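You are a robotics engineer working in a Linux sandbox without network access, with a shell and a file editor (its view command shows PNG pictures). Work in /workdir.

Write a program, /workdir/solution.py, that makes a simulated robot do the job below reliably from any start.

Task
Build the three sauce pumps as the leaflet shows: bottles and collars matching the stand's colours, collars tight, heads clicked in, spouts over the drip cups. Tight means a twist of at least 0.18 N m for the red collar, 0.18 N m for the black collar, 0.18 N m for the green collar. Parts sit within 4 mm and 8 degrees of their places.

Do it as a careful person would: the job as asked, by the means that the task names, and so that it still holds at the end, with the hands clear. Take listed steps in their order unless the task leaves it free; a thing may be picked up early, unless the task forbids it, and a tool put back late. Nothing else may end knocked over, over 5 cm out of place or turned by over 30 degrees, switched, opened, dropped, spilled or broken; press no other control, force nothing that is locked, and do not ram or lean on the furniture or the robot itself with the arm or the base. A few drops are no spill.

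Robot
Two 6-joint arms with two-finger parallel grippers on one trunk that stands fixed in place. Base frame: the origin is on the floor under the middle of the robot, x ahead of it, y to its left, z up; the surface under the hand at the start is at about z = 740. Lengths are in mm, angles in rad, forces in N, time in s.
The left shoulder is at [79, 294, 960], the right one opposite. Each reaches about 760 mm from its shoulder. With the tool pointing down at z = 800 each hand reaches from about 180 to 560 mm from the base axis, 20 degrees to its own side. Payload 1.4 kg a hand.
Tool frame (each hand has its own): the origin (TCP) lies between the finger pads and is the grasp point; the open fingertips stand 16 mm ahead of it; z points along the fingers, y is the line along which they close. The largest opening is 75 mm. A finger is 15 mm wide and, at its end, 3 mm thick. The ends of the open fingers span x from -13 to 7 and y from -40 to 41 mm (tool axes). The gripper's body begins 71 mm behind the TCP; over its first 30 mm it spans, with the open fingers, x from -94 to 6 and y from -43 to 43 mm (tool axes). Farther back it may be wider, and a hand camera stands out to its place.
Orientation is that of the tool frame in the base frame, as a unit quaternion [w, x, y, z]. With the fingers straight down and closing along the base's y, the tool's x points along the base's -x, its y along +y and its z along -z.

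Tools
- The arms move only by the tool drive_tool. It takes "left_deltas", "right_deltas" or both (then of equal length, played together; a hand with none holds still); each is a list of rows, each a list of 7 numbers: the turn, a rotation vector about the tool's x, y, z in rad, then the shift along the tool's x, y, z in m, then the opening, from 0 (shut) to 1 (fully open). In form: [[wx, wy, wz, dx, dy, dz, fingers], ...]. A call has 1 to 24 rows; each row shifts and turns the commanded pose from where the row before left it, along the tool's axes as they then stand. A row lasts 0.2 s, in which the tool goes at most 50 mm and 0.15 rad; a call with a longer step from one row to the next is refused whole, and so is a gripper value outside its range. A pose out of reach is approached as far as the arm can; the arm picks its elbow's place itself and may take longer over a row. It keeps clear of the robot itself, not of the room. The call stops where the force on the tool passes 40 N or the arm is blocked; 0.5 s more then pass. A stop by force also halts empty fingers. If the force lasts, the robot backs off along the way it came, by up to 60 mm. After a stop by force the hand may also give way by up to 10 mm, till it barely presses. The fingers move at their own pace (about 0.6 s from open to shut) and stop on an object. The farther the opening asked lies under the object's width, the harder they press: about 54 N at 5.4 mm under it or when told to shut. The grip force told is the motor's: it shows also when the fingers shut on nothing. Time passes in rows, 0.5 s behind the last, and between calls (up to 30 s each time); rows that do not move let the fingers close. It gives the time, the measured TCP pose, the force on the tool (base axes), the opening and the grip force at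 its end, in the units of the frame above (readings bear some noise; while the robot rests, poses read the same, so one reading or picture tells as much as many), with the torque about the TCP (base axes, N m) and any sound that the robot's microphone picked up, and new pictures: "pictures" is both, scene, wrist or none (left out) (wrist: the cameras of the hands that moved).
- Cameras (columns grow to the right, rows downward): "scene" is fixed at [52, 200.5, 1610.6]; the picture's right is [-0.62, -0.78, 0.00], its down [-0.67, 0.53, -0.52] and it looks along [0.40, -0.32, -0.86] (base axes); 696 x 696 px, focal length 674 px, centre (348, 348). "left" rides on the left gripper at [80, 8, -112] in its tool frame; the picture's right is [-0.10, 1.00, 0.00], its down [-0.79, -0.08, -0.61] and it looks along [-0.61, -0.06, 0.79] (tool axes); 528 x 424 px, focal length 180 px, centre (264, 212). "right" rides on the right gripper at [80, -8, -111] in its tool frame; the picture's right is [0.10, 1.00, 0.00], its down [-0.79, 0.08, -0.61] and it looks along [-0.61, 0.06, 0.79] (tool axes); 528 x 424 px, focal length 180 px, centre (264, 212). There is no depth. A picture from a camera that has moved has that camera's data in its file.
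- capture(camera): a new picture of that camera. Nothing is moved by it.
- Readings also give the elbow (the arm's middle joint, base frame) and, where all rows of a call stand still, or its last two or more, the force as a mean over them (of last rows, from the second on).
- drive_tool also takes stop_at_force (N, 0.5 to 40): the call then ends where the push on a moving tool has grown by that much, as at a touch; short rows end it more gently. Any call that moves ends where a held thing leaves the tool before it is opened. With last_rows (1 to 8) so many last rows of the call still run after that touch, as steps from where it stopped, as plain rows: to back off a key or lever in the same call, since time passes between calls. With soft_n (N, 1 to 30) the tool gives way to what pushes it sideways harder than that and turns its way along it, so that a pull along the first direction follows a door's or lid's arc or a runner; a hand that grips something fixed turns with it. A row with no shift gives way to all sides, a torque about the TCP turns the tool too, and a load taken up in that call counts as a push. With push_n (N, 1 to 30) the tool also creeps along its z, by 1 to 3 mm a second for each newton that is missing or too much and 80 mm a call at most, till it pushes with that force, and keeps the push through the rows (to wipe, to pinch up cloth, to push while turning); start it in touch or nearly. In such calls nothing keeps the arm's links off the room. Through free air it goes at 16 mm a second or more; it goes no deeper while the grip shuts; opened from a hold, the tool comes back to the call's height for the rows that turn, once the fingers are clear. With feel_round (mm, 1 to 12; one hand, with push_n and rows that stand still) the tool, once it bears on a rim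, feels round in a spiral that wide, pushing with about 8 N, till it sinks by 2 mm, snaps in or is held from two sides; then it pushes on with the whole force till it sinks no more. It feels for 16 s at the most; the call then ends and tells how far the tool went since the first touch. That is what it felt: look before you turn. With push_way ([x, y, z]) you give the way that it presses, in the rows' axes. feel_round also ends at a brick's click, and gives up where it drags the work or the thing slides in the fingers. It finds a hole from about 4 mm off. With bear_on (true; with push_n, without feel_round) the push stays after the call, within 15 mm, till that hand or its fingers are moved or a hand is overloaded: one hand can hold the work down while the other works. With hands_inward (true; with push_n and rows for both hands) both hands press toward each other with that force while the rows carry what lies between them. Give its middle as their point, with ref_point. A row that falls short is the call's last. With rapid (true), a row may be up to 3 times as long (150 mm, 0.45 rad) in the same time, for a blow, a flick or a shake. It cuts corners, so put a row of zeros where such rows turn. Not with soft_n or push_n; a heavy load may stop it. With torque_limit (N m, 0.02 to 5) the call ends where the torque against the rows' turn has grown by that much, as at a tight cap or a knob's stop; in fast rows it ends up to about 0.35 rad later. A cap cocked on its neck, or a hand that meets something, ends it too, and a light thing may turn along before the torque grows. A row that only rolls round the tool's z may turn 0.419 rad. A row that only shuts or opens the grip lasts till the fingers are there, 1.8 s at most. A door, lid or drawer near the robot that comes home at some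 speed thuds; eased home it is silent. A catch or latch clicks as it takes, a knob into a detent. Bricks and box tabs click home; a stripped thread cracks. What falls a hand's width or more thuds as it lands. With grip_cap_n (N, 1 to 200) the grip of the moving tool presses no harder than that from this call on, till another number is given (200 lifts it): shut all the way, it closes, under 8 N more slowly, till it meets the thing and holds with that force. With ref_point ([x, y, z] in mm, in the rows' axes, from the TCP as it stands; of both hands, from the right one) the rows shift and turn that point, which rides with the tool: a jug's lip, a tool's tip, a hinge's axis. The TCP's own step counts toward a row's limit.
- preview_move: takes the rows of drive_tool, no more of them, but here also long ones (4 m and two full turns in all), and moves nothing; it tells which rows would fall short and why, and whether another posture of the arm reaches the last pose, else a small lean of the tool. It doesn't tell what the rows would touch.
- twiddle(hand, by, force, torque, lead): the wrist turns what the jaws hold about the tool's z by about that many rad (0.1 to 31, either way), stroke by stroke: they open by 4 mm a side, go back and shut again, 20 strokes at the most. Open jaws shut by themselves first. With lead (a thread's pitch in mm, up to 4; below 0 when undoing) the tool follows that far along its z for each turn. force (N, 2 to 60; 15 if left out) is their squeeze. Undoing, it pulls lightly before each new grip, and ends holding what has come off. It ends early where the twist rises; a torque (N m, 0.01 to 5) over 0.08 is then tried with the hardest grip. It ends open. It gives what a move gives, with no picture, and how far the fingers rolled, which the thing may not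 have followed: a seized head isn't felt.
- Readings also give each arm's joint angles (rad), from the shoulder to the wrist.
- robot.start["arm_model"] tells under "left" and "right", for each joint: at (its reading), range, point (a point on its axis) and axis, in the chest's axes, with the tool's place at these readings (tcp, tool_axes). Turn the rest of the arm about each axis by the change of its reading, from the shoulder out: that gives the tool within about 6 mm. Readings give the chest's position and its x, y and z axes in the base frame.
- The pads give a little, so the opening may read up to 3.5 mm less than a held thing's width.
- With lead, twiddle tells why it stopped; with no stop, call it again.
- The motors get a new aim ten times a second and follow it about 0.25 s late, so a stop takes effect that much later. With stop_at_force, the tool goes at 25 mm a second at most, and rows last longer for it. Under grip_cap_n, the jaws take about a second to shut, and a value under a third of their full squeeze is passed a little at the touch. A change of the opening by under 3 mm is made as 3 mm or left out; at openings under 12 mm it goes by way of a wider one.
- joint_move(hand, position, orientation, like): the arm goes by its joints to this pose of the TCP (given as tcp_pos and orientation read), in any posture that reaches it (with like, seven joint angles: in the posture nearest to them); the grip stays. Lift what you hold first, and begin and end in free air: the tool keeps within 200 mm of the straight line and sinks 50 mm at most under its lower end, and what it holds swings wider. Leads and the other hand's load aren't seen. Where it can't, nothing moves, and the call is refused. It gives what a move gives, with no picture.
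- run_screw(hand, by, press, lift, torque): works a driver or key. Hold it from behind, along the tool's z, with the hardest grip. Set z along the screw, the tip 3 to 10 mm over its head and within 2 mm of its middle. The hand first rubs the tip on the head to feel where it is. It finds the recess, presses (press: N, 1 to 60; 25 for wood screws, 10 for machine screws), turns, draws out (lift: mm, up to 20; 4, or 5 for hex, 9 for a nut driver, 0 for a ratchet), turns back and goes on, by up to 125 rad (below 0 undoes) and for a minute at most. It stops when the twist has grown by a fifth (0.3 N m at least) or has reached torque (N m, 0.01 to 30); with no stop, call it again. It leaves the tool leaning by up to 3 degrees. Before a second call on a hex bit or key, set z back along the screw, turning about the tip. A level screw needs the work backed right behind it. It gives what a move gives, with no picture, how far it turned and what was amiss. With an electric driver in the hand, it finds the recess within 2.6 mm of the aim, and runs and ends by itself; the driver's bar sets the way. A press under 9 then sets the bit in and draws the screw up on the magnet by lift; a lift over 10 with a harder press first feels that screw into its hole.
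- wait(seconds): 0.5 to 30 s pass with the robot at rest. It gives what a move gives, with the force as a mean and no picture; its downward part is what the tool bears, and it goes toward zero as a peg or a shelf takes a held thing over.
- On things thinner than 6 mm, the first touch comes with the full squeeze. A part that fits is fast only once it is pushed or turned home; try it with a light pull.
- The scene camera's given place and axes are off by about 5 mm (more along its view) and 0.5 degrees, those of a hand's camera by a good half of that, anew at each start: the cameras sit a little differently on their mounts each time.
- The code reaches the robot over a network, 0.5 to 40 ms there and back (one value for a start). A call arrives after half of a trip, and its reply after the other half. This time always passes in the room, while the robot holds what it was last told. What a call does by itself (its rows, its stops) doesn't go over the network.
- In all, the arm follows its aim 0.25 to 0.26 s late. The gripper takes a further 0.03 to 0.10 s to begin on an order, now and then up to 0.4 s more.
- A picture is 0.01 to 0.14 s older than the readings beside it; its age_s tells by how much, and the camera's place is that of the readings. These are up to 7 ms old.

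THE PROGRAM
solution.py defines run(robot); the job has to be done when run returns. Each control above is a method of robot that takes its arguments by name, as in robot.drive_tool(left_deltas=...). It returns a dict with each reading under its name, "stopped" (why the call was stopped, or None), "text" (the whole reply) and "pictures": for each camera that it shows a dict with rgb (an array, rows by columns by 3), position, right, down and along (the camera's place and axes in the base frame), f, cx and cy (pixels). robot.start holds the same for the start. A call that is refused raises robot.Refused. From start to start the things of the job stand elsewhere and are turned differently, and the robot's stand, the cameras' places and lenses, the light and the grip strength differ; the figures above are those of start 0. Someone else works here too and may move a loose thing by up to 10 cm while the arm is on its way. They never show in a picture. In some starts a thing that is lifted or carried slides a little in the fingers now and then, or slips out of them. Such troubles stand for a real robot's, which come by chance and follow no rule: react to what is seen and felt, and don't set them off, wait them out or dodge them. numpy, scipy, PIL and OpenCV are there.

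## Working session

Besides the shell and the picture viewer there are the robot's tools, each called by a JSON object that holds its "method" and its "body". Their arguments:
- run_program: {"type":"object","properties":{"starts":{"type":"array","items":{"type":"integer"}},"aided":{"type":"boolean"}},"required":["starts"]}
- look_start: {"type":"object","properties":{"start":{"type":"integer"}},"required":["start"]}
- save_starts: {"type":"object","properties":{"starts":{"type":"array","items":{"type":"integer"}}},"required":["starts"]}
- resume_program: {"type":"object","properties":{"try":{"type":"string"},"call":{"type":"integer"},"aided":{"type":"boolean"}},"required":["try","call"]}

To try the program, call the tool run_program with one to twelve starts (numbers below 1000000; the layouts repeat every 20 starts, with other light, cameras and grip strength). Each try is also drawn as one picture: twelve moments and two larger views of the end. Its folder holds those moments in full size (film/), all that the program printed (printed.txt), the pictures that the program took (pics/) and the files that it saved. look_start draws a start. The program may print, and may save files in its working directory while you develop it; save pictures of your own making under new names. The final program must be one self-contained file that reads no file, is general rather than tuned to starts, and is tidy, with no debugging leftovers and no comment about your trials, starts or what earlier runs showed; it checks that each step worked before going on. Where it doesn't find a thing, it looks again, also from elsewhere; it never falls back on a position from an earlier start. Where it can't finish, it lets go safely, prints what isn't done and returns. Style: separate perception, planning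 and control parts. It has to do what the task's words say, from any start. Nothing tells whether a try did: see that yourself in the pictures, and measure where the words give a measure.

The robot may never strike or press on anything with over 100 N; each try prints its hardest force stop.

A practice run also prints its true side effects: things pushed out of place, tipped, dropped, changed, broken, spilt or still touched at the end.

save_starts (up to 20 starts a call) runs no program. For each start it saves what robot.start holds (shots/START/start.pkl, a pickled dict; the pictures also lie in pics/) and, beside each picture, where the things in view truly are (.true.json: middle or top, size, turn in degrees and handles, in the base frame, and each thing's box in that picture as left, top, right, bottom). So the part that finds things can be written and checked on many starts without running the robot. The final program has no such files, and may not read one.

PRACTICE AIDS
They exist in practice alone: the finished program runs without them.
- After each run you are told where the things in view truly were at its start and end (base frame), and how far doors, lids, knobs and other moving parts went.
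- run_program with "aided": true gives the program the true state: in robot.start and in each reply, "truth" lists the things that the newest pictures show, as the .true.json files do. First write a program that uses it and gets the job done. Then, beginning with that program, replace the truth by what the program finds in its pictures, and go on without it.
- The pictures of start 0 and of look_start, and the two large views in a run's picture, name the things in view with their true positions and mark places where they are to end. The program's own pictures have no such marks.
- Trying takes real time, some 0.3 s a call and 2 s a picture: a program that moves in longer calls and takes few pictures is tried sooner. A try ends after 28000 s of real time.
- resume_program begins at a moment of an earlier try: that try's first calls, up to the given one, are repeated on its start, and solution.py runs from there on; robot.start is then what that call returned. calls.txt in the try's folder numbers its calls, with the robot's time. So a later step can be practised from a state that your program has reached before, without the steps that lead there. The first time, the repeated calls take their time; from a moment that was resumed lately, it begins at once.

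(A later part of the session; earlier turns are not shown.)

```bash
cd /workdir && cat src/h_grasps.py
```

```text
from g_paths import *

# ======================================================================================================================
# Planning: how a part is taken, and by way of which resting places it gets to its goal
# ======================================================================================================================

PAD_X, FINGER_ROOM, WAYS_IN = -1.0, 6.0, np.array([40.0, 52, 65, 80, 95, 115])
REGRASP_COST, AWKWARD_COST, NO_WAY = 4.0, 16.0, 1e3
MOST_SKEW, DEEPEST = 28 * DEG, 13.0


@dataclass
class Grips:
    """A table of grips: the tool's pose in the part's frame, the width between the pads, and what speaks against it."""
    tools: np.ndarray
    widths: np.ndarray
    costs: np.ndarray
    sites: np.ndarray


def grip_sites(kind):
    """Places to pinch: the point, the closing directions, the width there and a cost."""
    def around(axis, count, span):
        return list(rot_about(axis, np.arange(count) * span / count) @ (EY if axis is not EY else EX))

    if kind.name == "drip cup":
        return [(on_axis(CUP_HEIGHT - 1), [EY], 2 * CUP_RADIUS, 0)]
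    if kind.name == "bottle":
        return [(on_axis(z), [EY], 2 * BOTTLE_HALF, cost) for z, cost in ((68, 0), (54, 0.2), (36, 0.4))] + [
            (on_axis(BOTTLE_HEIGHT - 7), around(EZ, 6, np.pi / 2), 2 * NECK_RADIUS, 0.8)]
    if kind.name == "tube":
        return [(on_axis(z), [EY], 2 * TUBE_RADIUS, cost) for z, cost in ((106, 0), (111, 0.1), (115, 0.5), (80, 0.3))
                ] + [(on_axis(z), [EY], 8, cost) for z, cost in ((48, 1.0), (30, 1.5), (12, 2.0))]
    if kind.name == "collar":
        return [(on_axis(z), [EY], 2 * COLLAR_RADIUS, cost) for z, cost in ((9, 0), (12, 0.6))]
    if kind.name == "spring":
        return [(on_axis(z), [EY], 2 * SPRING_RADIUS, cost) for z, cost in ((28, 0), (22, 0.1), (32, 0.5))]
    knob, spout = on_axis((STEM_HEIGHT + HEAD_HEIGHT) / 2), SPOUT_BEND - SPOUT_ROOT
    return ([(knob + z * EZ, around(EZ, 24, 2 * np.pi), 2 * KNOB_RADIUS, cost) for z, cost in ((1, 0), (-5, 0.6))] +
            [(knob + 10.5 * way, [EZ, -EZ], HEAD_HEIGHT - STEM_HEIGHT, 1.2) for way in (EY, -EY, -EX)] +
            [(SPOUT_ROOT + t * spout, around(unit(spout), 16, 2 * np.pi), 2 * SPOUT_RADIUS, cost)
             for t, cost in ((0.37, 0.6), (0.62, 1.4))] +
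            [(on_axis(16), around(EZ, 12, 2 * np.pi), 2 * STEM_RADIUS, 1.0)])


def misses(kind, tools, points):
    """For each tool pose in a part's frame: whether these points on the hand stay out of the part."""
    placed = apply(tools, points)
    return kind.shape.distance(placed.reshape(-1, 3), 1).reshape(placed.shape[:2]).min(1) > -0.3


def make_grips(kind):
    rows = []
    for site, closings, width, cost in grip_sites(kind):
        for closing, (depth, extra) in itertools.product(closings, ((3, 0), (7, 0.1), (10.5, 0.4), (12.5, 1.2))):
            start = -EZ if abs(closing[2]) < 0.9 else EY
            axes = rot_about(closing, np.arange(24 if kind.turns == 1 else 36) * (15 if kind.turns == 1 else 10) * DEG)
            axes = axes @ axes_from(start - closing * (start @ closing), closing)
            tools = frame(axes, site - axes @ (PAD_X, 0, depth))
            hand = np.vstack([GRIPPER.points(width + 0.5), GRIPPER.finger_points(width + 5)])
            tools = tools[misses(kind, tools, hand)]
            fingers = np.vstack([GRIPPER.finger_points(width + gap) for gap in (1, 6, 12)])
            risks = sum(0.8 * ~misses(kind, tools @ shift(error), fingers) for error in 3 * np.array([EX, -EX, EZ]))
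            rows += [(tool, width, cost + extra + risk, site) for tool, risk in zip(tools, risks)]
    return Grips(*map(np.array, zip(*rows)))


GRIP_TABLES = {}


def grips_of(kind):
    if kind.name not in GRIP_TABLES:
        GRIP_TABLES[kind.name] = make_grips(kind)
    return GRIP_TABLES[kind.name]


def symmetries(kind):
    """The motions in a part's own frame that leave it looking the same."""
    count = kind.turns or 30
    turns = upright(np.zeros(3), np.arange(count) * 2 * np.pi / count)
    flip = frame(rot(np.pi * EX), on_axis(SPRING_HEIGHT))
    return np.concatenate([turns, turns @ flip]) if kind is SPRING else turns


@dataclass(eq=False)
class Berth:
    """A pose at which a part lies or may be let go; the straight way down to it is lift long.

    Where something guides the part, this way is the only one. An open berth is a free place on the board.
    """
    pose: np.ndarray
    lift: float = 25.0
    cost: float = 0.0
    guided: bool = False
    open: bool = False


@dataclass
class Hold:
    """One way to take a part from a berth or to leave it there.

    closing is the direction in the part that the pads will draw into line with themselves.
    """
    arm: ArmState
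    berth: Berth
    tool: np.ndarray
    part_pose: np.ndarray
    width: float
    site: np.ndarray
    closing: np.ndarray
    hand_way: np.ndarray = None
    part_way: np.ndarray = None
    opening: float = 0.0


def posture_cost(arm, tools):
    q, room = arm.model.solve(tools)
    return np.where(room > 0.03, 1.5 * (1 - ramp(room, 0.03, 0.3)) ** 2, NO_WAY), q


def crowding(clearance):
    return np.where(clearance > 0.6, 1.5 * (1 - ramp(clearance, 0.6, 5)) ** 2, NO_WAY)


class Table:
    """What each grip costs one arm at one berth, for each of the part's symmetries."""

    def __init__(self, router, arm, berth, grips):
        self.router, self.arm, self.berth, self.grips = router, arm, berth, grips
        self.part_poses = berth.pose @ router.symmetries
        self.costs = np.full((len(grips.tools), len(self.part_poses)), NO_WAY)
        grip, turn = np.nonzero(router.above_ground(berth, grips, self.part_poses))
        tools = self.part_poses[turn] @ grips.tools[grip]
        if len(tools):
            here, _ = posture_cost(arm, tools)
            above, _ = posture_cost(arm, shift(berth.lift * EZ) @ tools)
            slant = 1 + tools[:, 2, 2]
            hooked = 8 * ramp(np.abs(tools[:, 2, 1]), 0.25, 0.6) * berth.guided
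            self.costs[grip, turn] = (here + 0.5 * above + berth.cost + 1.2 * slant + hooked
                                      + router.bad_memories(tools) + 0.8 * np.maximum(-tools[:, 2, 0], 0))
        self.screened, self.holds = np.zeros(self.costs.shape, bool), {}

    def best(self):
        return self.costs.min(1)

    def screen(self, grip, turn, rank):
        """Brings the room about the hand into the cost of a grip and its rivals; rank is each one's cost elsewhere."""
        if not self.screened[grip, turn]:
            total = np.where(self.screened, np.inf, self.costs + rank[:, None])
            total[grip, turn] = -1
            batch = np.argsort(total, axis=None)[:150]
            grips, turns = np.unravel_index(batch[total.ravel()[batch] < NO_WAY], total.shape)
            tools = self.part_poses[turns] @ self.grips.tools[grips]
            self.costs[grips, turns] += crowding(self.router.hand_clearance(tools, self.grips.widths[grips] + 5))
            self.screened[grips, turns] = True

    def hold(self, grip, turn):
        """Works out the ways to and from a grip, and brings them into its cost."""
        if (grip, turn) not in self.holds:
            pose = self.part_poses[turn]
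            tool = pose @ self.grips.tools[grip]
            hold = Hold(self.arm, self.berth, tool, pose, self.grips.widths[grip], apply(pose, self.grips.sites[grip]),
                        tool[:3, 1])
            self.costs[grip, turn] += self.router.find_ways(hold)
            self.holds[grip, turn] = hold
        return self.holds[grip, turn]


def skewed_width(width, tools, closings):
    """How wide a part is for pads that stand askew to it."""
    return width + 14 * np.sin(angle_between(tools[..., :3, 1], closings))


def hand_points(tools, openings):
    """Points on the hand at tool poses, each with its own opening."""
    side = np.zeros((len(GRIPPER.points(0)), 3))
    side[:2 * len(GRIPPER.finger_skin), 1] = np.repeat([0.5, -0.5], len(GRIPPER.finger_skin))
    local = GRIPPER.points(0) + np.reshape(openings, (-1, 1, 1)) * side
    return local @ np.swapaxes(tools[:, :3, :3], 1, 2) + tools[:, None, :3, 3]


def hand_clearances(tools, openings, bodies, ridges, bulk=3.0):
    """The room about the hand at tool poses. Its body, which lies farther from the tool's point, needs bulk more."""
    points = hand_points(tools, openings)
    thicker = np.where(np.arange(points.shape[1]) < 2 * len(GRIPPER.finger_skin), 0, bulk)
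    room = (clearances(points, bodies, 9) - thicker).min(1)
    free = room > 0
    if free.any():
        openings = np.broadcast_to(openings, len(tools))[free]
        room[free] = np.minimum(room[free], ridge_clearances(tools[free], openings, ridges, 9, bulk - 1) - 1)
    return room


class Router:
    """Plans the grips and resting places by which one part gets to one of its goals.

    It shuns the tool poses that have failed. It plans as if the parts that it is ignoring were gone, and as if the
    foreseen bodies were there.
    """

    def __init__(self, world, part, goals, random, failed=(), ignoring=(), foreseen=()):
        self.world, self.part, self.kind, self.goals, self.random = world, part, part.kind, goals, random
        self.failed, self.dead_ends = failed, []
        self.grips, self.symmetries = grips_of(part.kind), symmetries(part.kind)
        self.bodies = world.bodies([part, *ignoring]) + list(foreseen)
        self.ridges = ridges_of(self.bodies)
        self.loose = [b for b in self.bodies if isinstance(b, Part) and b.station is None]
        self.firm = [b for b in self.bodies if b not in self.loose]
        self.tables, self.ground_cache, self.stops = {}, {}, []

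    def above_ground(self, berth, grips, part_poses):
        """Which grips keep the hand's outermost points above the part's own lowest level."""
        floor = 0.0 if berth.open else TABLE_Z
        key = (id(grips), *np.round(berth.pose[2, :3], 3), round(berth.pose[2, 3] - floor, 1))
        if key not in self.ground_cache:
            up = np.einsum("sj,gjk->gsk", part_poses[:, 2], grips.tools)
            lowest = (up[..., :3] @ GRIPPER.extremes.T).min(-1) + up[..., 3]
            tips = up[..., 3] + up[..., 2] * FINGERTIP - np.abs(up[..., 1]) * (grips.widths[:, None] / 2 + 5)
            self.ground_cache[key] = np.minimum(lowest, tips) > floor + 0.5
        return self.ground_cache[key]

    def bad_memories(self, tools):
        """What it costs that these tool poses are like ones that have failed, or that lead nowhere."""
        def likeness(others, turn, way):
            return sum(np.exp(-norm(pose_step(other, tools) / np.repeat([turn, way], 3)) ** 2) for other in others)

        return 2.5 * likeness(self.failed, 0.35, 15) + 30 * likeness(self.dead_ends, 0.5, 40)

    def hand_clearance(self, tools, openings):
        return hand_clearances(tools, openings, self.bodies, self.ridges)

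    def find_ways(self, hold):
        """Fills in how the open hand and the held part come and go; gives what that adds to the cost."""
        back, own = -hold.tool[:3, 2], Body(self.kind.shape, hold.part_pose)
        steps = np.array([0, 0.1, 0.25, 0.45, 0.7, 1])[:, None]

        def along(way, shares):
            tools = shift(shares * way) @ hold.tool
            posture, q = posture_cost(hold.arm, tools)
            return tools, posture.max() + crowding(link_clearances(hold.arm, q[[0, -1]], self.bodies, 15).min() - 6)

        def far_enough(direction):
            """The shortest way after which the hand may open, shut or rise without meeting the part."""
            for way in WAYS_IN[:, None] * direction:
                tools = shift(way + np.outer((0, 0, 0, 15, 30, 45), EZ)) @ hold.tool
                if own.distance(hand_points(tools, (0, 25, 50, *[span + 10] * 3)).reshape(-1, 3), 12).min() > 10:
                    return [way]
            return []

        options, span = [], skewed_width(hold.width, hold.tool, hold.closing)
        for way, room in itertools.product(sum(map(far_enough, unit([back, back + EZ, EZ])), []), (FINGER_ROOM, 3)):
            opening = min(span + 2 * room, MAX_OPENING)
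            tools, cost = along(way, steps)
            if cost < NO_WAY:
                cost += crowding(self.hand_clearance(tools, opening).min() + 0.5) + 0.1 * (FINGER_ROOM - room)
                cost += crowding(own.distance(hand_points(tools, opening).reshape(-1, 3), 9).min() + 1.5)
                options.append((cost, way, opening))
        hand_cost, hold.hand_way, hold.opening = min(options, key=lambda option: option[0], default=(NO_WAY, None, 0))
        if hand_cost >= NO_WAY:
            return NO_WAY
        options, skin = [], apply(hold.part_pose, self.kind.skin)
        for extra, way in self.part_ways(hold):
            shares = np.linspace(0, 1, int(norm(way) / 7) + 2)[:, None]
            tools, cost = along(way, shares)
            room = self.hand_clearance(tools, hold.width) if cost < NO_WAY else np.zeros(1)
            if room.min() > 0.3:
                cost += max(min(room[0], 5) - room.min(), 0)
                if not hold.berth.guided:
                    swept = skin + (shares * way)[:, None]
                    firm, loose = (clearances(swept, bodies, 8).min(1) for bodies in (self.firm, self.loose))
                    cost += NO_WAY * (firm.min() < min(firm[0], 0) - 1.5 or firm[-1] < 4)
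                    cost += 0.4 * np.clip(min(loose[0], 0) - 1 - loose.min(), 0, 6) + max(8 - firm[3:].min(), 0)
                options.append((cost + extra, way))
                if cost < 0.5:
                    break
        part_cost, hold.part_way = min(options, key=lambda option: option[0], default=(NO_WAY, None))
        return 0.3 * (hand_cost + part_cost) if part_cost < NO_WAY else NO_WAY

    def part_ways(self, hold):
        yield 0, hold.berth.lift * EZ
        if not hold.berth.guided and not hold.berth.open:
            sideways = circle_points(np.zeros(3), EZ, 1, 10)[0]
            yield 1, 45 * unit(EZ - hold.tool[:3, 2])
            yield 2, 22 * unit(EZ - hold.tool[:3, 2])
            yield 2, 18 * EZ
            for length, rise in ((45, 30), (70, 22), (110, 22)):
                for way in sideways[np.argsort(sideways[:, 0])]:
                    yield 1.5 + length / 50, length * way + rise * EZ

    def table(self, arm, berth, grips):
        if (arm, berth, id(grips)) not in self.tables:
            self.tables[arm, berth, id(grips)] = Table(self, arm, berth, grips)
        return self.tables[arm, berth, id(grips)]

    def free_places(self, count, farthest=125):
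        """Berths on the board at which the part may be put down."""
        rests = [up for up in self.kind.rests if up[2] > -0.9 or self.kind.turns == 1]
        rests = [up for up in rests if up[2] < 0.9 or self.kind.name not in ("tube", "head")]
        if self.part.pose[2, 2] > {"collar": -0.7, "bottle": 0.7}.get(self.kind.name, 2):
            rests = rests[:1]
        spots = np.c_[self.random.uniform((-135, -335), (farthest, 335), (1500, 2)), np.zeros(1500)]
        spots = spots[ground(spots) == 0]
        turns = np.array([standing_on(up) for up in rests])[np.arange(len(spots)) % len(rests)]
        turns = rot_about(EZ, self.random.uniform(0, 2 * np.pi, len(spots))) @ turns
        poses = frame(turns, spots - turns @ self.kind.shape.centre)
        corners = apply(poses, self.kind.corners)
        poses = shift(-corners[..., 2].min(1)[:, None] * EZ) @ poses
        poses = poses[(np.abs(corners[..., :2]) < BOARD_HALF - 8).all((1, 2))]
        outline = apply(poses, self.kind.skin[::4])
        room = np.minimum.reduce([body.distance(outline.reshape(-1, 3), 40) for body in self.bodies[1:]])
        room = room.reshape(len(poses), -1).min(1)
        unsteady = 1.5 * (poses[:, 2, 2] < -0.9) + 2.5 * (poses[:, 2, 2] < 0.9) * (self.kind is SPRING)
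        return [Berth(poses[k], cost=0.02 * (40 - room[k]) + unsteady[k], open=True)
                for k in np.argsort(-room * self.random.uniform(0.6, 1, len(room)))[:count] if room[k] > 8]

    def _cheapest(self, grips, arms, first):
        """The cheapest chain of (table, grip, each grip's cost elsewhere) as far as the tables know, and its cost."""
        def lowest(entries):
            costs = np.array([cost for cost, _ in entries])
            return costs.min(0), [entries[k][1] for k in costs.argmin(0)]

        def onward(arm, held, stop_costs):
            entries = [(self.table(arm, goal, held).best(), (goal, None)) for goal in self.goals]
            entries += [(self.table(arm, stop, held).best() + cost, (stop, rest))
                        for stop, (cost, rest) in stop_costs.items()]
            return lowest(entries)

        def leaving(berth, ahead):
            options = []
            for arm, (cost, links) in ahead.items():
                rank = cost + self.grips.costs
                total = self.table(arm, berth, self.grips).best() + rank
                options.append((total.min(), arm, total.argmin(), rank, links[total.argmin()]))
            return min(options, key=lambda option: option[0])

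        def chain(berth, option):
            _, arm, grip, rank, link = option
            taken = self.table(arm, berth, self.grips)
            return [(taken, grip, rank)] + arrival(arm, self.grips, grip, link, taken.best() + self.grips.costs)

        def arrival(arm, table, grip, link, rank):
            berth, rest = link
            return [(self.table(arm, berth, table), grip, rank)] + (chain(berth, rest) if rest else [])

        stop_costs, earlier = {}, {}
        for _ in range(3 if self.stops else 1 if first else 0):
            ahead = {arm: onward(arm, self.grips, stop_costs) for arm in self.world.arms}
            earlier, stop_costs = stop_costs, {}
            for stop in self.stops:
                option = leaving(stop, ahead)
                stop_costs[stop] = (option[0] + REGRASP_COST, option)
        if first:
            option = leaving(first, {arm: ahead[arm] for arm in arms})
            return option[0], chain(first, option)
        cost, links = onward(arms[0], grips, earlier)
        return cost[0], arrival(arms[0], grips, 0, links[0], np.zeros(1))

    def _search(self, grips, arms, first, limit):
        """Looks into the most promising chains one by one, till none promises to be much cheaper than the best."""
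        best, best_holds = NO_WAY, []
        for count in range(limit):
            cost, chain = self._cheapest(grips, arms, first)
            if cost >= min(best - 0.05 - 0.01 * count, NO_WAY - 1):
                break
            links = [(table, grip, table.costs[grip].argmin(), rank) for table, grip, rank in chain]
            elsewhere = cost - sum(table.costs[grip, turn] for table, grip, turn, _ in links)

            def total():
                return elsewhere + sum(table.costs[grip, turn] for table, grip, turn, _ in links)

            for table, grip, turn, rank in links:
                if total() < cost + 1:
                    table.screen(grip, turn, rank)
            if total() < cost + 1:
                holds = [table.hold(grip, turn) for table, grip, turn, _ in links if total() < best]
                if total() < best:
                    best, best_holds = total(), holds
        return best, best_holds

    def _plan(self, grips, arms, first):
        best = self._search(grips, arms, first, 150)
        if best[0] > REGRASP_COST + 3 and not self.goals[0].open:
            if best[0] >= NO_WAY or not self.stops:
                self.stops += self.free_places(60)
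            best = min(best, self._search(grips, arms, first, 400), key=lambda result: result[0])
        return best

    def _breed(self, arm, berth):
        """Holds for a tight spot, with their merits: grips of the table, turned and shifted bit by bit to fit."""
        random, count = self.random, 12000
        grip = random.integers(len(self.grips.tools), size=count)
        poses = berth.pose @ random.choice(self.symmetries, count)
        plain, widths = poses @ self.grips.tools[grip], self.grips.widths[grip]
        sites = (poses @ shift(self.grips.sites[grip]))[:, :3, 3]
        depths = np.sum((sites - plain[:, :3, 3]) * plain[:, :3, 2], -1)
        low, high = np.array([*[-MOST_SKEW] * 3, -4, 0, 3]), np.array([*[MOST_SKEW] * 3, 3, 0, DEEPEST])

        def tools_of(k, genes):
            return frame(plain[k, :3, :3] @ rot(genes[:, :3]), sites[k]) @ shift(-genes[:, 3:])

        def judge(k, genes):
            tools = tools_of(k, genes)
            (q, room), openings = arm.model.solve(tools), skewed_width(widths[k], tools, plain[k, :3, 1]) + 7
            points, skew = hand_points(tools, openings), angle_between(tools[:, :3, 1], plain[k, :3, 1])
            around = clearances(points, self.bodies, 6)
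            own = self.part.distance(points.reshape(-1, 3), 6).reshape(len(k), -1).min(1)
            free = np.min([around.min(1), ridge_clearances(tools, openings, self.ridges, 6) - 1, 2 * own,
                           link_clearances(arm, q, self.bodies, 15) - 6, 100 * (room - 0.025)], 0)
            return (free - 0.004 * np.maximum(3 - around, 0).sum(1) - 8 * skew ** 2 - 9 * (skew > MOST_SKEW)
                    - 0.4 * self.grips.costs[grip[k]] - 0.5 * self.bad_memories(tools))

        genes = np.c_[random.normal(0, 0.12, (count, 3)), np.full(count, PAD_X), np.zeros(count), depths]
        tools = tools_of(np.arange(count), genes)
        lowest = apply(tools, GRIPPER.extremes)[..., 2].min(1)
        k = np.flatnonzero((arm.model.solve(tools)[1] > -0.04) & (lowest > -16))[:700]
        if not len(k):
            return []
        genes, merits = genes[k], judge(k, genes[k])
        for age, survivors in enumerate(np.repeat((48, 30, 18), 6)):
            best = np.argsort(-merits)[:survivors]
            k, genes, merits = k[best], genes[best], merits[best]
            changes = 0.89 ** age * random.normal(0, (0.12, 0.12, 0.12, 2, 0, 2), (5, len(k), 6))
            young = np.clip(genes + changes, low, high)
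            rivals = np.vstack([merits, judge(np.tile(k, 5), young.reshape(-1, 6)).reshape(5, -1)])
            genes, merits = np.vstack([genes[None], young])[rivals.argmax(0), np.arange(len(k))], rivals.max(0)
        return [(merit, Hold(arm, berth, tool, poses[j], widths[j], sites[j], plain[j, :3, 1]))
                for merit, j, tool in zip(merits, k, tools_of(k, genes)) if merit > -4]

    def _snatch(self, berth):
        """The cost and the one hold that gets the part out of a tight spot, wherever it goes from there."""
        bred = [entry for arm in self.world.arms for entry in self._breed(arm, berth)]
        return min([(AWKWARD_COST - merit + self.find_ways(hold), [hold]) for merit, hold in bred] + [(NO_WAY, [])],
                   key=lambda plan: plan[0])

    def aim_at_free_places(self, away_from=None):
        """Takes for its goals the free places on the near half of the board, those near a point aside."""
        self.goals = [place for place in self.free_places(90, 20)
                      if away_from is None or norm(place.pose[:3, 3] - away_from) > 130][:50]
        return self

    def cost_of_taking(self):
        """What it costs to lift the part from where it lies, wherever it is to go."""
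        berth = berth_of(self.part)
        self.goals = [berth]
        return self._search(self.grips, self.world.arms, berth, 150)[0] / 2

    def _leads_out(self, hold):
        """Whether the hand, once it has lifted the part, can get it out into the open."""
        arm = copy.copy(hold.arm)
        arm.held, arm.in_hand, arm.opening = self.part, inverse(hold.tool) @ hold.part_pose, hold.width
        arm.q = arm.readings_for(shift(hold.part_way) @ hold.tool)
        return bool(plan_path(Space(arm, self.bodies), HOME))

    def plan_taking(self):
        """The cost and the holds, taking and leaving by turns, from where the part lies."""
        berth = berth_of(self.part)
        for _ in range(4):
            cost, holds = self._plan(self.grips, self.world.arms, berth)
            if cost >= AWKWARD_COST:
                cost, holds = min((cost, holds), self._snatch(berth), key=lambda plan: plan[0])
            if not holds or self._leads_out(holds[0]):
                return cost, holds
            P('  dead end', describe(holds[0]))  #dbg
            self.dead_ends.append(holds[0].tool)
            self.tables.clear()
        return NO_WAY, []

    def plan_leaving(self, arm):
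        """The same for a part that the arm holds. If the fingers are in the way, it is let go from higher up."""
        held = Grips(inverse(arm.in_hand)[None], np.array([arm.opening + 1]), np.zeros(1), arm.site[None])
        plan = self._plan(held, [arm], None)
        places = self.goals if self.goals[0].open else self.stops
        for rise in (6, 14, 30):
            if not plan[1]:
                places.extend(replace(place, pose=shift(rise * EZ) @ place.pose, cost=place.cost + rise / 2)
                              for place in self.free_places(40, 20 if self.goals[0].open else 125))
                plan = self._search(held, [arm], None, 200)
        return plan


def berth_of(part):
    """Where a part lies, and how far it has to go straight up to be free."""
    axis = apply(part.pose, np.outer(np.linspace(0, part.shape.corners[:, 2].max(), 12), EZ))
    holder = {TUBE: (RACK_X, RACK_TOP), SPRING: (PEG_X, PEG_TOP), HEAD: (SOCKET_X, SOCKET_TOP)}.get(part.kind)
    if holder and abs(part.pose[2, 2]) > 0.85:
        x, top = holder
        if any(((norm(axis[:, :2] - (x, y)) < 8) & (np.abs(axis[:, 2] - top) < 8)).any() for y in HOLDER_YS):
            return Berth(part.pose, top + 14 - axis[:, 2].min(), guided=True)
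    if any(norm(part.middle[:2] - (POCKET_X, y)) < 30 for y in STATION_Y.values()):
        lowest = apply(part.pose, part.kind.corners)[:, 2].min()
        return Berth(part.pose, max(FITTINGS[part.kind.name].mouth + 14 - lowest, 25), guided=True)
    return Berth(part.pose, 45.0)
```

```bash
cd /workdir && cat src/f_track.py; grep -n "def find_board" -A32 src/f_detect.py; grep -n "BOARD_HALF\b.*=" src/b_models.py; cat dev/mk.py | head -70
```

```text
from f_detect import *

# ======================================================================================================================
# Perception: keeping track of the parts that are known
# ======================================================================================================================


def farthest_shift(part, pose):
    """How far a part's surface would have to go for it to take this pose; a turn that does not show is left out."""
    if not part.kind.turns:
        pose = frame(rot_between(part.pose[:3, 2], pose[:3, 2]) @ part.pose[:3, :3], pose[:3, 3])
    return norm(apply(pose, part.kind.corners) - apply(part.pose, part.kind.corners)).max()


def lookalikes(part):
    """Other poses for which a loose part may have been mistaken, or into which it may have sunk."""
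    kind, poses = part.kind, [] if part.kind in (SPRING, TUBE) else [flipped(part.kind, part.pose)]
    if kind is HEAD:
        poses += [*spun(part.pose, 10), *spun(poses[0], 2)]
    if kind.hover(part.pose) > 2:
        poses.append(laid_to_rest(kind, shift(-kind.hover(part.pose) * EZ) @ part.pose))
    return poses


def refit_resting(world, part, views, turn=2 * DEG, way=1.5, rivals=()):
    """Corrects the pose of a part that lies loose, if the views bear it out; a rival pose has to fit clearly better."""
    scene = world.all_but(part)
    fit = fit_part(views, part, scene, turn, way, MEDIUM)
    unmoved = fit_part(views, part, scene, 0.5 * DEG, 1, (1.5, 1, 0.7))
    fit = unmoved if unmoved.support > fit.support + 0.02 else fit
    for pose in rivals:
        rival = fit_part(views, Part(part.kind, pose), scene, 3 * turn, 1.5 * way, COARSE)
        lead = plausibility(part.kind, rival) - plausibility(part.kind, fit)
        if rival.support > 0.4 and lead > 0.04 and rival.count > 0.6 * fit.count:
            P('  rival', fit.count, fit.support, rival.count, rival.support)  #dbg
            fit = rival
    P('  refit', part.kind, pose_step(part.pose @ shift(part.shape.centre), fit.pose @ shift(part.shape.centre)) * D6, fit.count, fit.support)  #dbg
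    if fit.good:
        part.pose = fit.pose
    snap(views[0], [part], world.bodies(), 'refit', part.middle)  #dbg
    return fit


def refit_seated(world, part, views, way, along=()):
    """Corrects the place of a part that stands plumb, and of those that go along with it.

    way is the doubt about it: one number, or one along the first view's line of sight and one across it.
    """
    centre = on_axis(part.shape.centre[2])
    sight, deep = axes_from(EZ, apply(part.pose, centre) - views[0].eye), np.broadcast_to(way, 2)
    covariance = block_diag(np.diag(np.square([0.001, 0.001, 0.03])),
                            sight * np.square([deep[1], deep[0], 0.4]) @ sight.T)
    fit = fit_body(views, part, world.all_but(part, *along), covariance, FINE, centre, along)
    P('  seated' if not along else '  track', part.kind, apply(fit.pose, centre) - apply(part.pose, centre), fit.count, fit.support)  #dbg
    if fit.usable:
        moved = upright(apply(fit.pose, centre) * (1, 1, 0) + part.pose[2, 3] * EZ, heading(fit.pose[:3, 0]))
        motion = moved @ inverse(part.pose)
        for body in (part, *along):
            body.pose = motion @ body.pose
    return fit


def refit_level(world, collar, views):
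    """A loose collar rests higher by up to a pitch, as the starts of the threads happen to meet."""
    def support(pose):
        return fit_body(views, Body(collar.shape, pose), world.all_but(collar), spread(0.002, 0.3), FINE[1:]).support

    higher = shift(0.8 * THREAD_PITCH * EZ) @ collar.pose
    if support(higher) > support(collar.pose) + 0.1:
        collar.pose = higher


def refit_head(world, head, views, reach=np.pi):
    """Turns a seated head to where the views show its spout. Till it is clicked in, it leans and swings freely."""
    scene, covariance = world.all_but(head), np.diag(np.square([0.05, 0.05, 0.15, 0.7, 0.7, 0.8]))
    angles = heading(head.pose[:3, 0]) + np.arange(-reach, reach, 12 * DEG)
    fit = max((fit_body(views, Body(head.shape, pose), scene, covariance, (4, 2, 1, 0.7), np.zeros(3))
               for pose in upright(head.pose[:3, 3], angles)), key=lambda fit: fit.merit)
    P('  head', pose_step(head.pose, fit.pose) * D6, 'heading', np.degrees(heading(fit.pose[:3, 0])), fit.count, fit.support, tell_truth(head))  #dbg
    if fit.good:
        head.pose = upright(head.pose[:3, 3], heading(fit.pose[:3, 0]))
    return fit


def steer_by(world, arm, view, stack, point):
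    """Corrects the hand's pose, across the line of sight to a point, by where a pump's parts show in its view."""
    sight = axes_from(point - view.eye, EZ)
    covariance = block_diag((0.25 * DEG) ** 2 * np.eye(3), sight * np.square([1.5, 1.5, 0.1]) @ sight.T)
    pivot = apply(inverse(stack[0].pose), point)
    fit = fit_body([view], stack[0], world.all_but(*stack), covariance, FINE, pivot, stack[1:])
    P('  steer', apply(fit.pose @ inverse(stack[0].pose), point) - point, fit.count, fit.support)  #dbg
    if fit.usable:
        back = stack[0].pose @ inverse(fit.pose)
        view.pose = back @ view.pose
        arm.saw_tool_at(back @ arm.tool)


def fit_held(world, arm, view, swing, slide, widths, swung=0.0):
    """The held part's pose, if it may have swung between the pads, about an angle, and slid across the line of sight.

    The tubes in the pumps are left out of the view, since a mouth looks much like the end of a held part.
    """
    part, tool, view = arm.held, arm.tool[:3, :3], copy.copy(view)
    view.near_hand = view.near_hand | view.covered([p for p in world.parts if p.kind is TUBE and p.station], 2)
    sight = axes_from(apply(part.pose, arm.site) - view.eye, tool[:, 1])
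    covariance = block_diag(tool * np.square([0.7 * DEG, swing, 0.7 * DEG]) @ tool.T,
                            sight * np.square([slide, 0.5, 0.05]) @ sight.T)
    start = Body(part.shape, turned(part.pose, rot(swung * tool[:, 1]), apply(part.pose, arm.site)))
    return fit_body([view], start, world.all_but(part), covariance, widths, arm.site)


def set_held(arm, pose):
    P('  in hand', arm.held.kind, pose_step(arm.in_hand @ shift(arm.site), inverse(arm.tool) @ pose @ shift(arm.site)) * D6)  #dbg
    arm.held.pose, arm.in_hand = pose, inverse(arm.tool) @ pose


def refit_held(world, arm, view):
    """Corrects the held part's pose in the hand a little; tells whether the view showed it."""
    fit = fit_held(world, arm, view, 0.7 * DEG, 1.2, FINE)
    shown = fit.support > 0.25 and fit.count > 6
    if shown:
        set_held(arm, fit.pose)
    return shown


def notice_slip(world, arm, view):
    """Corrects the held part's pose in the hand only if another one fits clearly better; tells whether it did.

    A picture hardly shows a slip along the line of sight, so that share is inferred: things slip downward.
    """
    part = arm.held
    firm = fit_held(world, arm, view, 0.3 * DEG, 0.4, FINE[1:])
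    doubts = [(3 * DEG, 2, FINE), (8 * DEG, 5, COARSE), (20 * DEG, 8, (12, *COARSE))]
    fits = [fit_held(world, arm, view, *doubt) for doubt in doubts]
    if max(fit.support for fit in fits) < 0.55:
        swung = [fit_held(world, arm, view, *doubts[-1], angle * DEG) for angle in (-70, -50, -30, 30, 50, 70)]
        fits += [fit for fit in swung if fit.merit > max(firm.merit, 0) + 10]
    slipped = max(fits, key=lambda fit: fit.support)
    moved, lead = farthest_shift(part, slipped.pose), slipped.support - firm.support
    P('  slip?', firm.count, firm.support, slipped.count, slipped.support, moved)  #dbg
    slid = slipped.good and lead > max(0.37 * slipped.support, 5.5 / slipped.count) and moved > 1
    if slid:
        site, closing = apply(part.pose, arm.site), arm.tool[:3, 1]
        sight, down = unit(site - view.eye), closing * closing[2] - EZ
        shown = down - sight * (sight @ down)
        fall = max(0, (apply(slipped.pose, arm.site) - site) @ shown / (shown @ shown + 0.05))
        set_held(arm, shift(fall * (sight @ down) * sight) @ slipped.pose)
        refit_held(world, arm, view)
    snap(view, [part], world.all_but(None), 'slipped' if slid else 'held', part.middle)  #dbg
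    return slid


def check_loose_parts(world, views, low, high):
    """Corrects the loose parts between two corners, and strikes out those that the views show to be gone."""
    for part in world.loose():
        near = best_views(views, part, 5) if (part.middle > low).all() and (part.middle < high).all() else []
        if near:
            fit = refit_resting(world, part, near, 4 * DEG, 2.5, lookalikes(part))
            if fit.count > 60 and fit.support < 0.3:
                world.parts.remove(part)
                P('  struck out', part.kind, part.middle)  #dbg


def seat_of(world, part, colour):
    """The pose, nearest in its heading, at which a part sits in a pump."""
    name = part.kind.name
    lowest = {"collar": TIGHT_LEVEL, "head": CLICKED_LEVEL}.get(name, FITTINGS[name].seat)
    highest = FITTINGS[name].seat + THREAD_PITCH * (name == "collar")
    level = lowest if part.fast else np.clip(part.pose[2, 3], lowest, highest)
    return upright(world.spot(name, colour, level), heading(part.pose[:3, 0]))


def spout_miss(head):
    """The angle by which a head has to turn for its spout to be over the cup."""
    return wrap(SPOUT_HEADING - heading(head.pose[:3, 0]))


def is_done(part):
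    """Whether a part that sits in its pump needs no more work."""
    if part.kind is HEAD:
        return part.fast and abs(spout_miss(part)) < 5 * DEG
    return part.fast or part.kind.name != "collar"


def holds_spring(world, tube, views):
    """Whether a coil shows in a tube's mouth, which is dark and smooth when empty; None if no view shows the mouth."""
    scene, fillings = [body for body in world.all_but(tube) if body.shape is not SPRING.shape], []
    for view in best_views(views, tube, 5):
        pose = fit_body([view], tube, scene, spread(0.002, 1), FINE).pose
        rim, coil = (apply(pose, circle_points(on_axis(TUBE_HEIGHT), EZ, radius, 20)[0]) for radius in (9, 5.6))
        pixels, depth = view.project(np.array([rim, coil]))
        unhidden = first_hits(scene + view.robot, view.eye, rim - view.eye)[0] > 1
        shown = view.inside(pixels, depth).all() and unhidden.all()
        if shown and 2 * BORE_RADIUS * view.focal / depth.mean() * unit(view.eye - rim[0])[2] > 9:
            rim, coil = view.colours(pixels)
            fillings.append((np.percentile(coil[:, 0], 80) + np.median(coil[:, 3])) / np.percentile(rim[:, 0], 70))
    P('  mouth', tube.station, np.array(fillings) * 100)  #dbg
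    return np.median(fillings) > 0.6 if fillings else None


def sits_right(world, part, views):
    """Whether the views bear out that a part sits in its pump; its pose and those of the parts under it follow them."""
    name = part.kind.name
    stack, part.pose = world.stack(name, part.station), seat_of(world, part, part.station)
    if part.kind is HEAD:
        refit_seated(world, stack[0], views, 1.5, stack[1:])
        part.pose = seat_of(world, part, part.station)
        fit = refit_head(world, part, views)
        snap(views[0], [Body(part.shape, fit.pose)], world.all_but(part), 'sits', part.middle)  #dbg
        return fit.support > 0.42 and gap_between(fit.pose, part.pose)[0] < 3.5
    if part.kind is SPRING:
        refit_seated(world, stack[0], views, 1.5, [*stack[1:], part])
        snap(views[0], [part], world.bodies(), 'sits', part.middle)  #dbg
        return bool(holds_spring(world, stack[0], views))
    if stack:
        refit_seated(world, part, views, 1.5, stack)
    if name == "collar" and not part.fast:
        refit_level(world, part, views)
    seat = seat_of(world, part, part.station)
    seated = refit_seated(world, part, views, 0.5 if stack else 2.0)
    free = fit_body(views, part, world.all_but(part), spread(10 * DEG, 5), COARSE)
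    P('  sits?', part.kind, part.pose[:3, 3] - seat[:3, 3], np.degrees(heading(part.pose[:3, 0])), seated.count, seated.support, 'free', free.support, pose_step(part.pose, free.pose) * D6, tell_truth(part))  #dbg
    snap(views[0], [part], world.bodies(), 'sits', part.middle)  #dbg
    astray = free.support > seated.support + 0.15 and farthest_shift(part, free.pose) > FITTINGS[name].snug
    on_ring = part.kind is CUP and angle_between(free.pose[:3, 2], EZ) > 4 * DEG and free.pose[2, 3] > seat[2, 3] + 0.4
    if free.good and (astray or on_ring):
        part.pose = free.pose
        return False
    return seated.support > 0.2 and norm(part.pose[:2, 3] - seat[:2, 3]) < 3.7


def check_pumps(world, views):
    """Strikes out each pump whose bottle the views show to be gone from its pocket."""
    for colour in STATION_Y:
        bottle = world.seated("bottle", colour)
        if bottle:
            fit = fit_body(best_views(views, bottle, 4), bottle, world.all_but(bottle), spread(0.02, 1.5), MEDIUM)
            P('  pump', colour, fit.count, fit.support)  #dbg
            if fit.count > 100 and fit.support < 0.2:
                world.parts = [part for part in world.parts if part.station != colour or part.kind is CUP]


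def check_springs(world, views):
    """Brings the record in line with what the mouths of the open pumps show."""
    for colour in STATION_Y:
        if all(world.stack("spring", colour)) and not world.seated("head", colour):
            seat = Part(SPRING, upright(world.spot("spring", colour, FITTINGS["spring"].seat)))
            filled, seat.station = holds_spring(world, world.seated("tube", colour), views), colour
            if filled is not None:
                others = [p for p in world.parts if p.kind is not SPRING or norm(p.middle - seat.middle) > 9]
                world.parts = others + [seat] if filled else others


def recognise_seated(world):
    """Gives a station to each part that was taken for loose but sits in an empty place of a pump."""
    for name, colour in itertools.product(FITTINGS, STATION_Y):
        for part in world.loose():
            if part.kind is not SPRING and part.suits(name, colour) and all(world.stack(name, colour)):
                miss = farthest_shift(part, seat_of(world, part, colour))
                if not world.seated(name, colour) and miss < FITTINGS[name].snug:
                    part.station = colour
10:BOARD_IN_BASE_Z, TABLE_Z, BOARD_HALF = 750.0, -10.0, np.array([159.2, 359.2])
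"""mk.py dev            -> solution.py = one file with debug lines (snapshot of src)
mk.py resume RUN CALL -> the same, starting from a checkpoint
mk.py final          -> the self-contained program"""
import sys,glob,re
mode=sys.argv[1]; out=[]
for k,f in enumerate(sorted(glob.glob('/workdir/src/*.py'))):
    t=open(f).read()
    if k: t=re.sub(r'^from \w+ import \*\n','',t,count=1)
    if mode=='final': t=''.join(l for l in t.splitlines(True) if not l.rstrip().endswith('#dbg'))
    out.append(t.strip('\n')+'\n')
if mode=='final': text='\n\n'.join(out)
else:
    import os,shutil,time
    d=f"/workdir/snap/{time.strftime('%d%H%M%S')}"; os.makedirs(d); [shutil.copy(f,d) for f in glob.glob('/workdir/src/*.py')]
    text=f"import sys,os; os.environ['OMP_NUM_THREADS']='1'; sys.path[:0]=['{d}','/workdir/dev']\nimport m_job,dbg,traceback,cv2\ncv2.setNumThreads(1)\n"
    body="m_job.run(R)" if mode=='dev' else "import scramble; scramble.run(R)" if mode=='scramble' else f"J=dbg.restore('/workdir/runs/{sys.argv[2]}/cp/{sys.argv[3]}.pkl',R); J.{sys.argv[4] if len(sys.argv)>4 else 'complete()'}; J.finish()"
    text+=f"def run(robot):\n    R=dbg.Counting(robot)\n    try: {body}\n    except Exception: dbg.P(traceback.format_exc()); raise\n    dbg.P('END')\n"
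open(sys.argv[2] if mode=='final' and len(sys.argv)>2 else '/workdir/solution.py','w').write(text)
```

```bash
cd /workdir && grep -n "def find_board" -A45 src/*.py | cut -d: -f2- | cut -d- -f2- | head -70; cat dev/dbg.py | head -80; ls runs/054_start253/cp | tr '\n' ' '; ls shots | tr '\n' ' '
```

```text
317:def find_board(view):
318-    """The robot's base frame as seen from the board, from a view whose pose is given in the base frame."""
319-    brown = cv2.GaussianBlur(brownness(view), (0, 0), 3)
320-    best = np.array([480.0, -100.0, 0.0])

322-        grid = np.stack(np.meshgrid(*[np.linspace(-r, r, n) for r, n in zip(reach, count)]), -1).reshape(-1, 3) + best
, :2], np.full(len(grid), BOARD_IN_BASE_Z)], grid[:, 2]))
324-        score = np.concatenate([board_agreement(view, brown, part @ view.pose) for part in np.array_split(bases, 8)])
325-        best, base = grid[score.argmax()], bases[score.argmax()]
326-    return base
"debug helpers for runs"
import pickle,time,os,sys,json
import numpy as np, cv2
np.set_printoptions(precision=1,suppress=True,linewidth=220)
STATE=dict(out=None,calls=0,time=0,n=0)
def P(*a):
    if STATE['out'] is None: STATE['out']=open('out.txt','a')
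    print(f"[{STATE['calls']:4d} {STATE['time']:5.0f}s cpu{time.process_time():4.0f}]",*[round(float(x),2) if isinstance(x,(float,np.floating)) else x for x in a],file=STATE['out'],flush=True)
class Counting:
    def __init__(s,robot): s._r=robot; s.last=robot.start; s.truths=[(0,robot.start['truth'])] if robot.start.get('truth') else []; STATE['robot']=s
    def __getattr__(s,k):
        v=getattr(s._r,k)
        if not callable(v) or k=='Refused': return v
        def f(**kw):
            STATE['calls']+=1; r=v(**kw); STATE['time']=r.get('time',STATE['time'])
            if k=='capture' and r.get('truth'): s.truths=s.truths[-25:]+[(STATE['calls'],r['truth'])]
            if k!='capture':
                s.last=r
                with open('replies.txt','a') as o: print(STATE['calls'],k,{a:b for a,b in kw.items() if 'deltas' not in a},'|',' '.join(l for l in r['text'].split('\n') if not l.startswith(('left_','right_','chest','time'))),file=o)
            return r
        return f
def snap(view,bodies,scene,tag,centre=None,half=70,sc=4):
    from dv import draw,around
    os.makedirs('dbg',exist_ok=True); STATE['n']+=1
    box=around(view,centre,half) if centre is not None else None
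    im=draw(view,bodies,scene,sc=sc if box else 1.2,box=box,gamma=.75,r=14)
    cv2.putText(im,f"{STATE['calls']} {tag}",(4,16),0,.5,(255,255,0),1,cv2.LINE_AA)
    cv2.imwrite(f"dbg/{STATE['calls']:04d}_{STATE['n']:03d}_{tag.replace(' ','_')}.jpg",im[...,::-1])
D6=np.repeat([57.3,1],3)
def start_number():
    import re; m=re.search(r'start(\d+)',os.getcwd()); return int(m.group(1)) if m else 0
def describe(h):
    t=h.tool; return f"{h.arm.name[0]}({t[0,3]:.0f},{t[1,3]:.0f},{t[2,3]:.0f} w{h.width:.0f} tilt{np.degrees(np.arccos(np.clip(-t[2,2],-1,1))):.0f})"
def tell_truth(p):
    R=STATE.get('robot')
    if R is None or not R.truths: return ''
    from dv import board0
    B=board0(start_number()); T=[(c,t) for c,L in R.truths for t in L if p.kind.name.split()[-1] in t['name'] and p.kind.colour in t['name']]
    last=[x for x in T if x[0]==R.truths[-1][0] and np.linalg.norm(x[1]['centre']-B-p.middle)<25]
    c,t=min(last or T[::-1],key=lambda x:np.linalg.norm(x[1]['centre']-B-p.middle),default=(0,None))
    return '' if t is None else f"| true-est {np.array(t['centre'])-B-p.middle} tilt {t['tilt']} (est {np.degrees(np.arccos(np.clip(p.pose[2,2],-1,1))):.0f}) yaw {t.get('yaw')} age {STATE['calls']-c}"
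def kinds():
    import b_models as m
    return {str(k):k for k in m.KIT}
def checkpoint(job,task):
    import b_models as m
    K=kinds()
    class Pk(pickle.Pickler):
        def persistent_id(s,o):
            if isinstance(o,m.Kind): return ('k',str(o))
            if isinstance(o,m.Shape):
                for n,k in K.items():
                    if k.shape is o: return ('s',n)
                for n,k in enumerate([*m.GRIPPER.fingers,m.GRIPPER.palm,m.GRIPPER.camera]):
                    if k is o: return ('g',n)
            if isinstance(o,Counting): return ('r','')
    job.control.reply={k:v for k,v in job.control.reply.items() if k!='pictures'}
    os.makedirs('cp',exist_ok=True)
    import gzip
    with gzip.open(f"cp/{STATE['calls']}.pkl",'wb',compresslevel=1) as f: Pk(f).dump((job,STATE['calls']))
def restore(path,R=None):
    import b_models as m, gzip
    K=kinds()
    class U(pickle.Unpickler):
        def persistent_load(s,i): return R if i[0]=='r' else K[i[1]] if i[0]=='k' else K[i[1]].shape if i[0]=='s' else [*m.GRIPPER.fingers,m.GRIPPER.palm,m.GRIPPER.camera][i[1]]
    job,STATE['calls']=U(gzip.open(path,'rb')).load(); return job
def dump(obj,path):
    import b_models as m, gzip
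    K=kinds()
    class Pk(pickle.Pickler):
        def persistent_id(s,o):
            if isinstance(o,m.Kind): return ('k',str(o))
            if isinstance(o,m.Shape):
                for n,k in K.items():
                    if k.shape is o: return ('s',n)
                for n,k in enumerate([*m.GRIPPER.fingers,m.GRIPPER.palm,m.GRIPPER.camera]):
                    if k is o: return ('g',n)
    with gzip.open(path,'wb',compresslevel=1) as f: Pk(f).dump((obj,0))
def sample_held(hands,arm,view,tag='bring'):
    import e_world
1035.pkl 1068.pkl 1099.pkl 1121.pkl 1153.pkl 1173.pkl 1214.pkl 1231.pkl 1243.pkl 1312.pkl 1330.pkl 1344.pkl 1368.pkl 1406.pkl 1520.pkl 1552.pkl 403.pkl 429.pkl 473.pkl 524.pkl 550.pkl 574.pkl 600.pkl 628.pkl 656.pkl 682.pkl 710.pkl 744.pkl 775.pkl 837.pkl 865.pkl 938.pkl 965.pkl 0 1 10 11 12 13 14 15 16 17 18 19 2 3 4 5 6 7 8 9 
```

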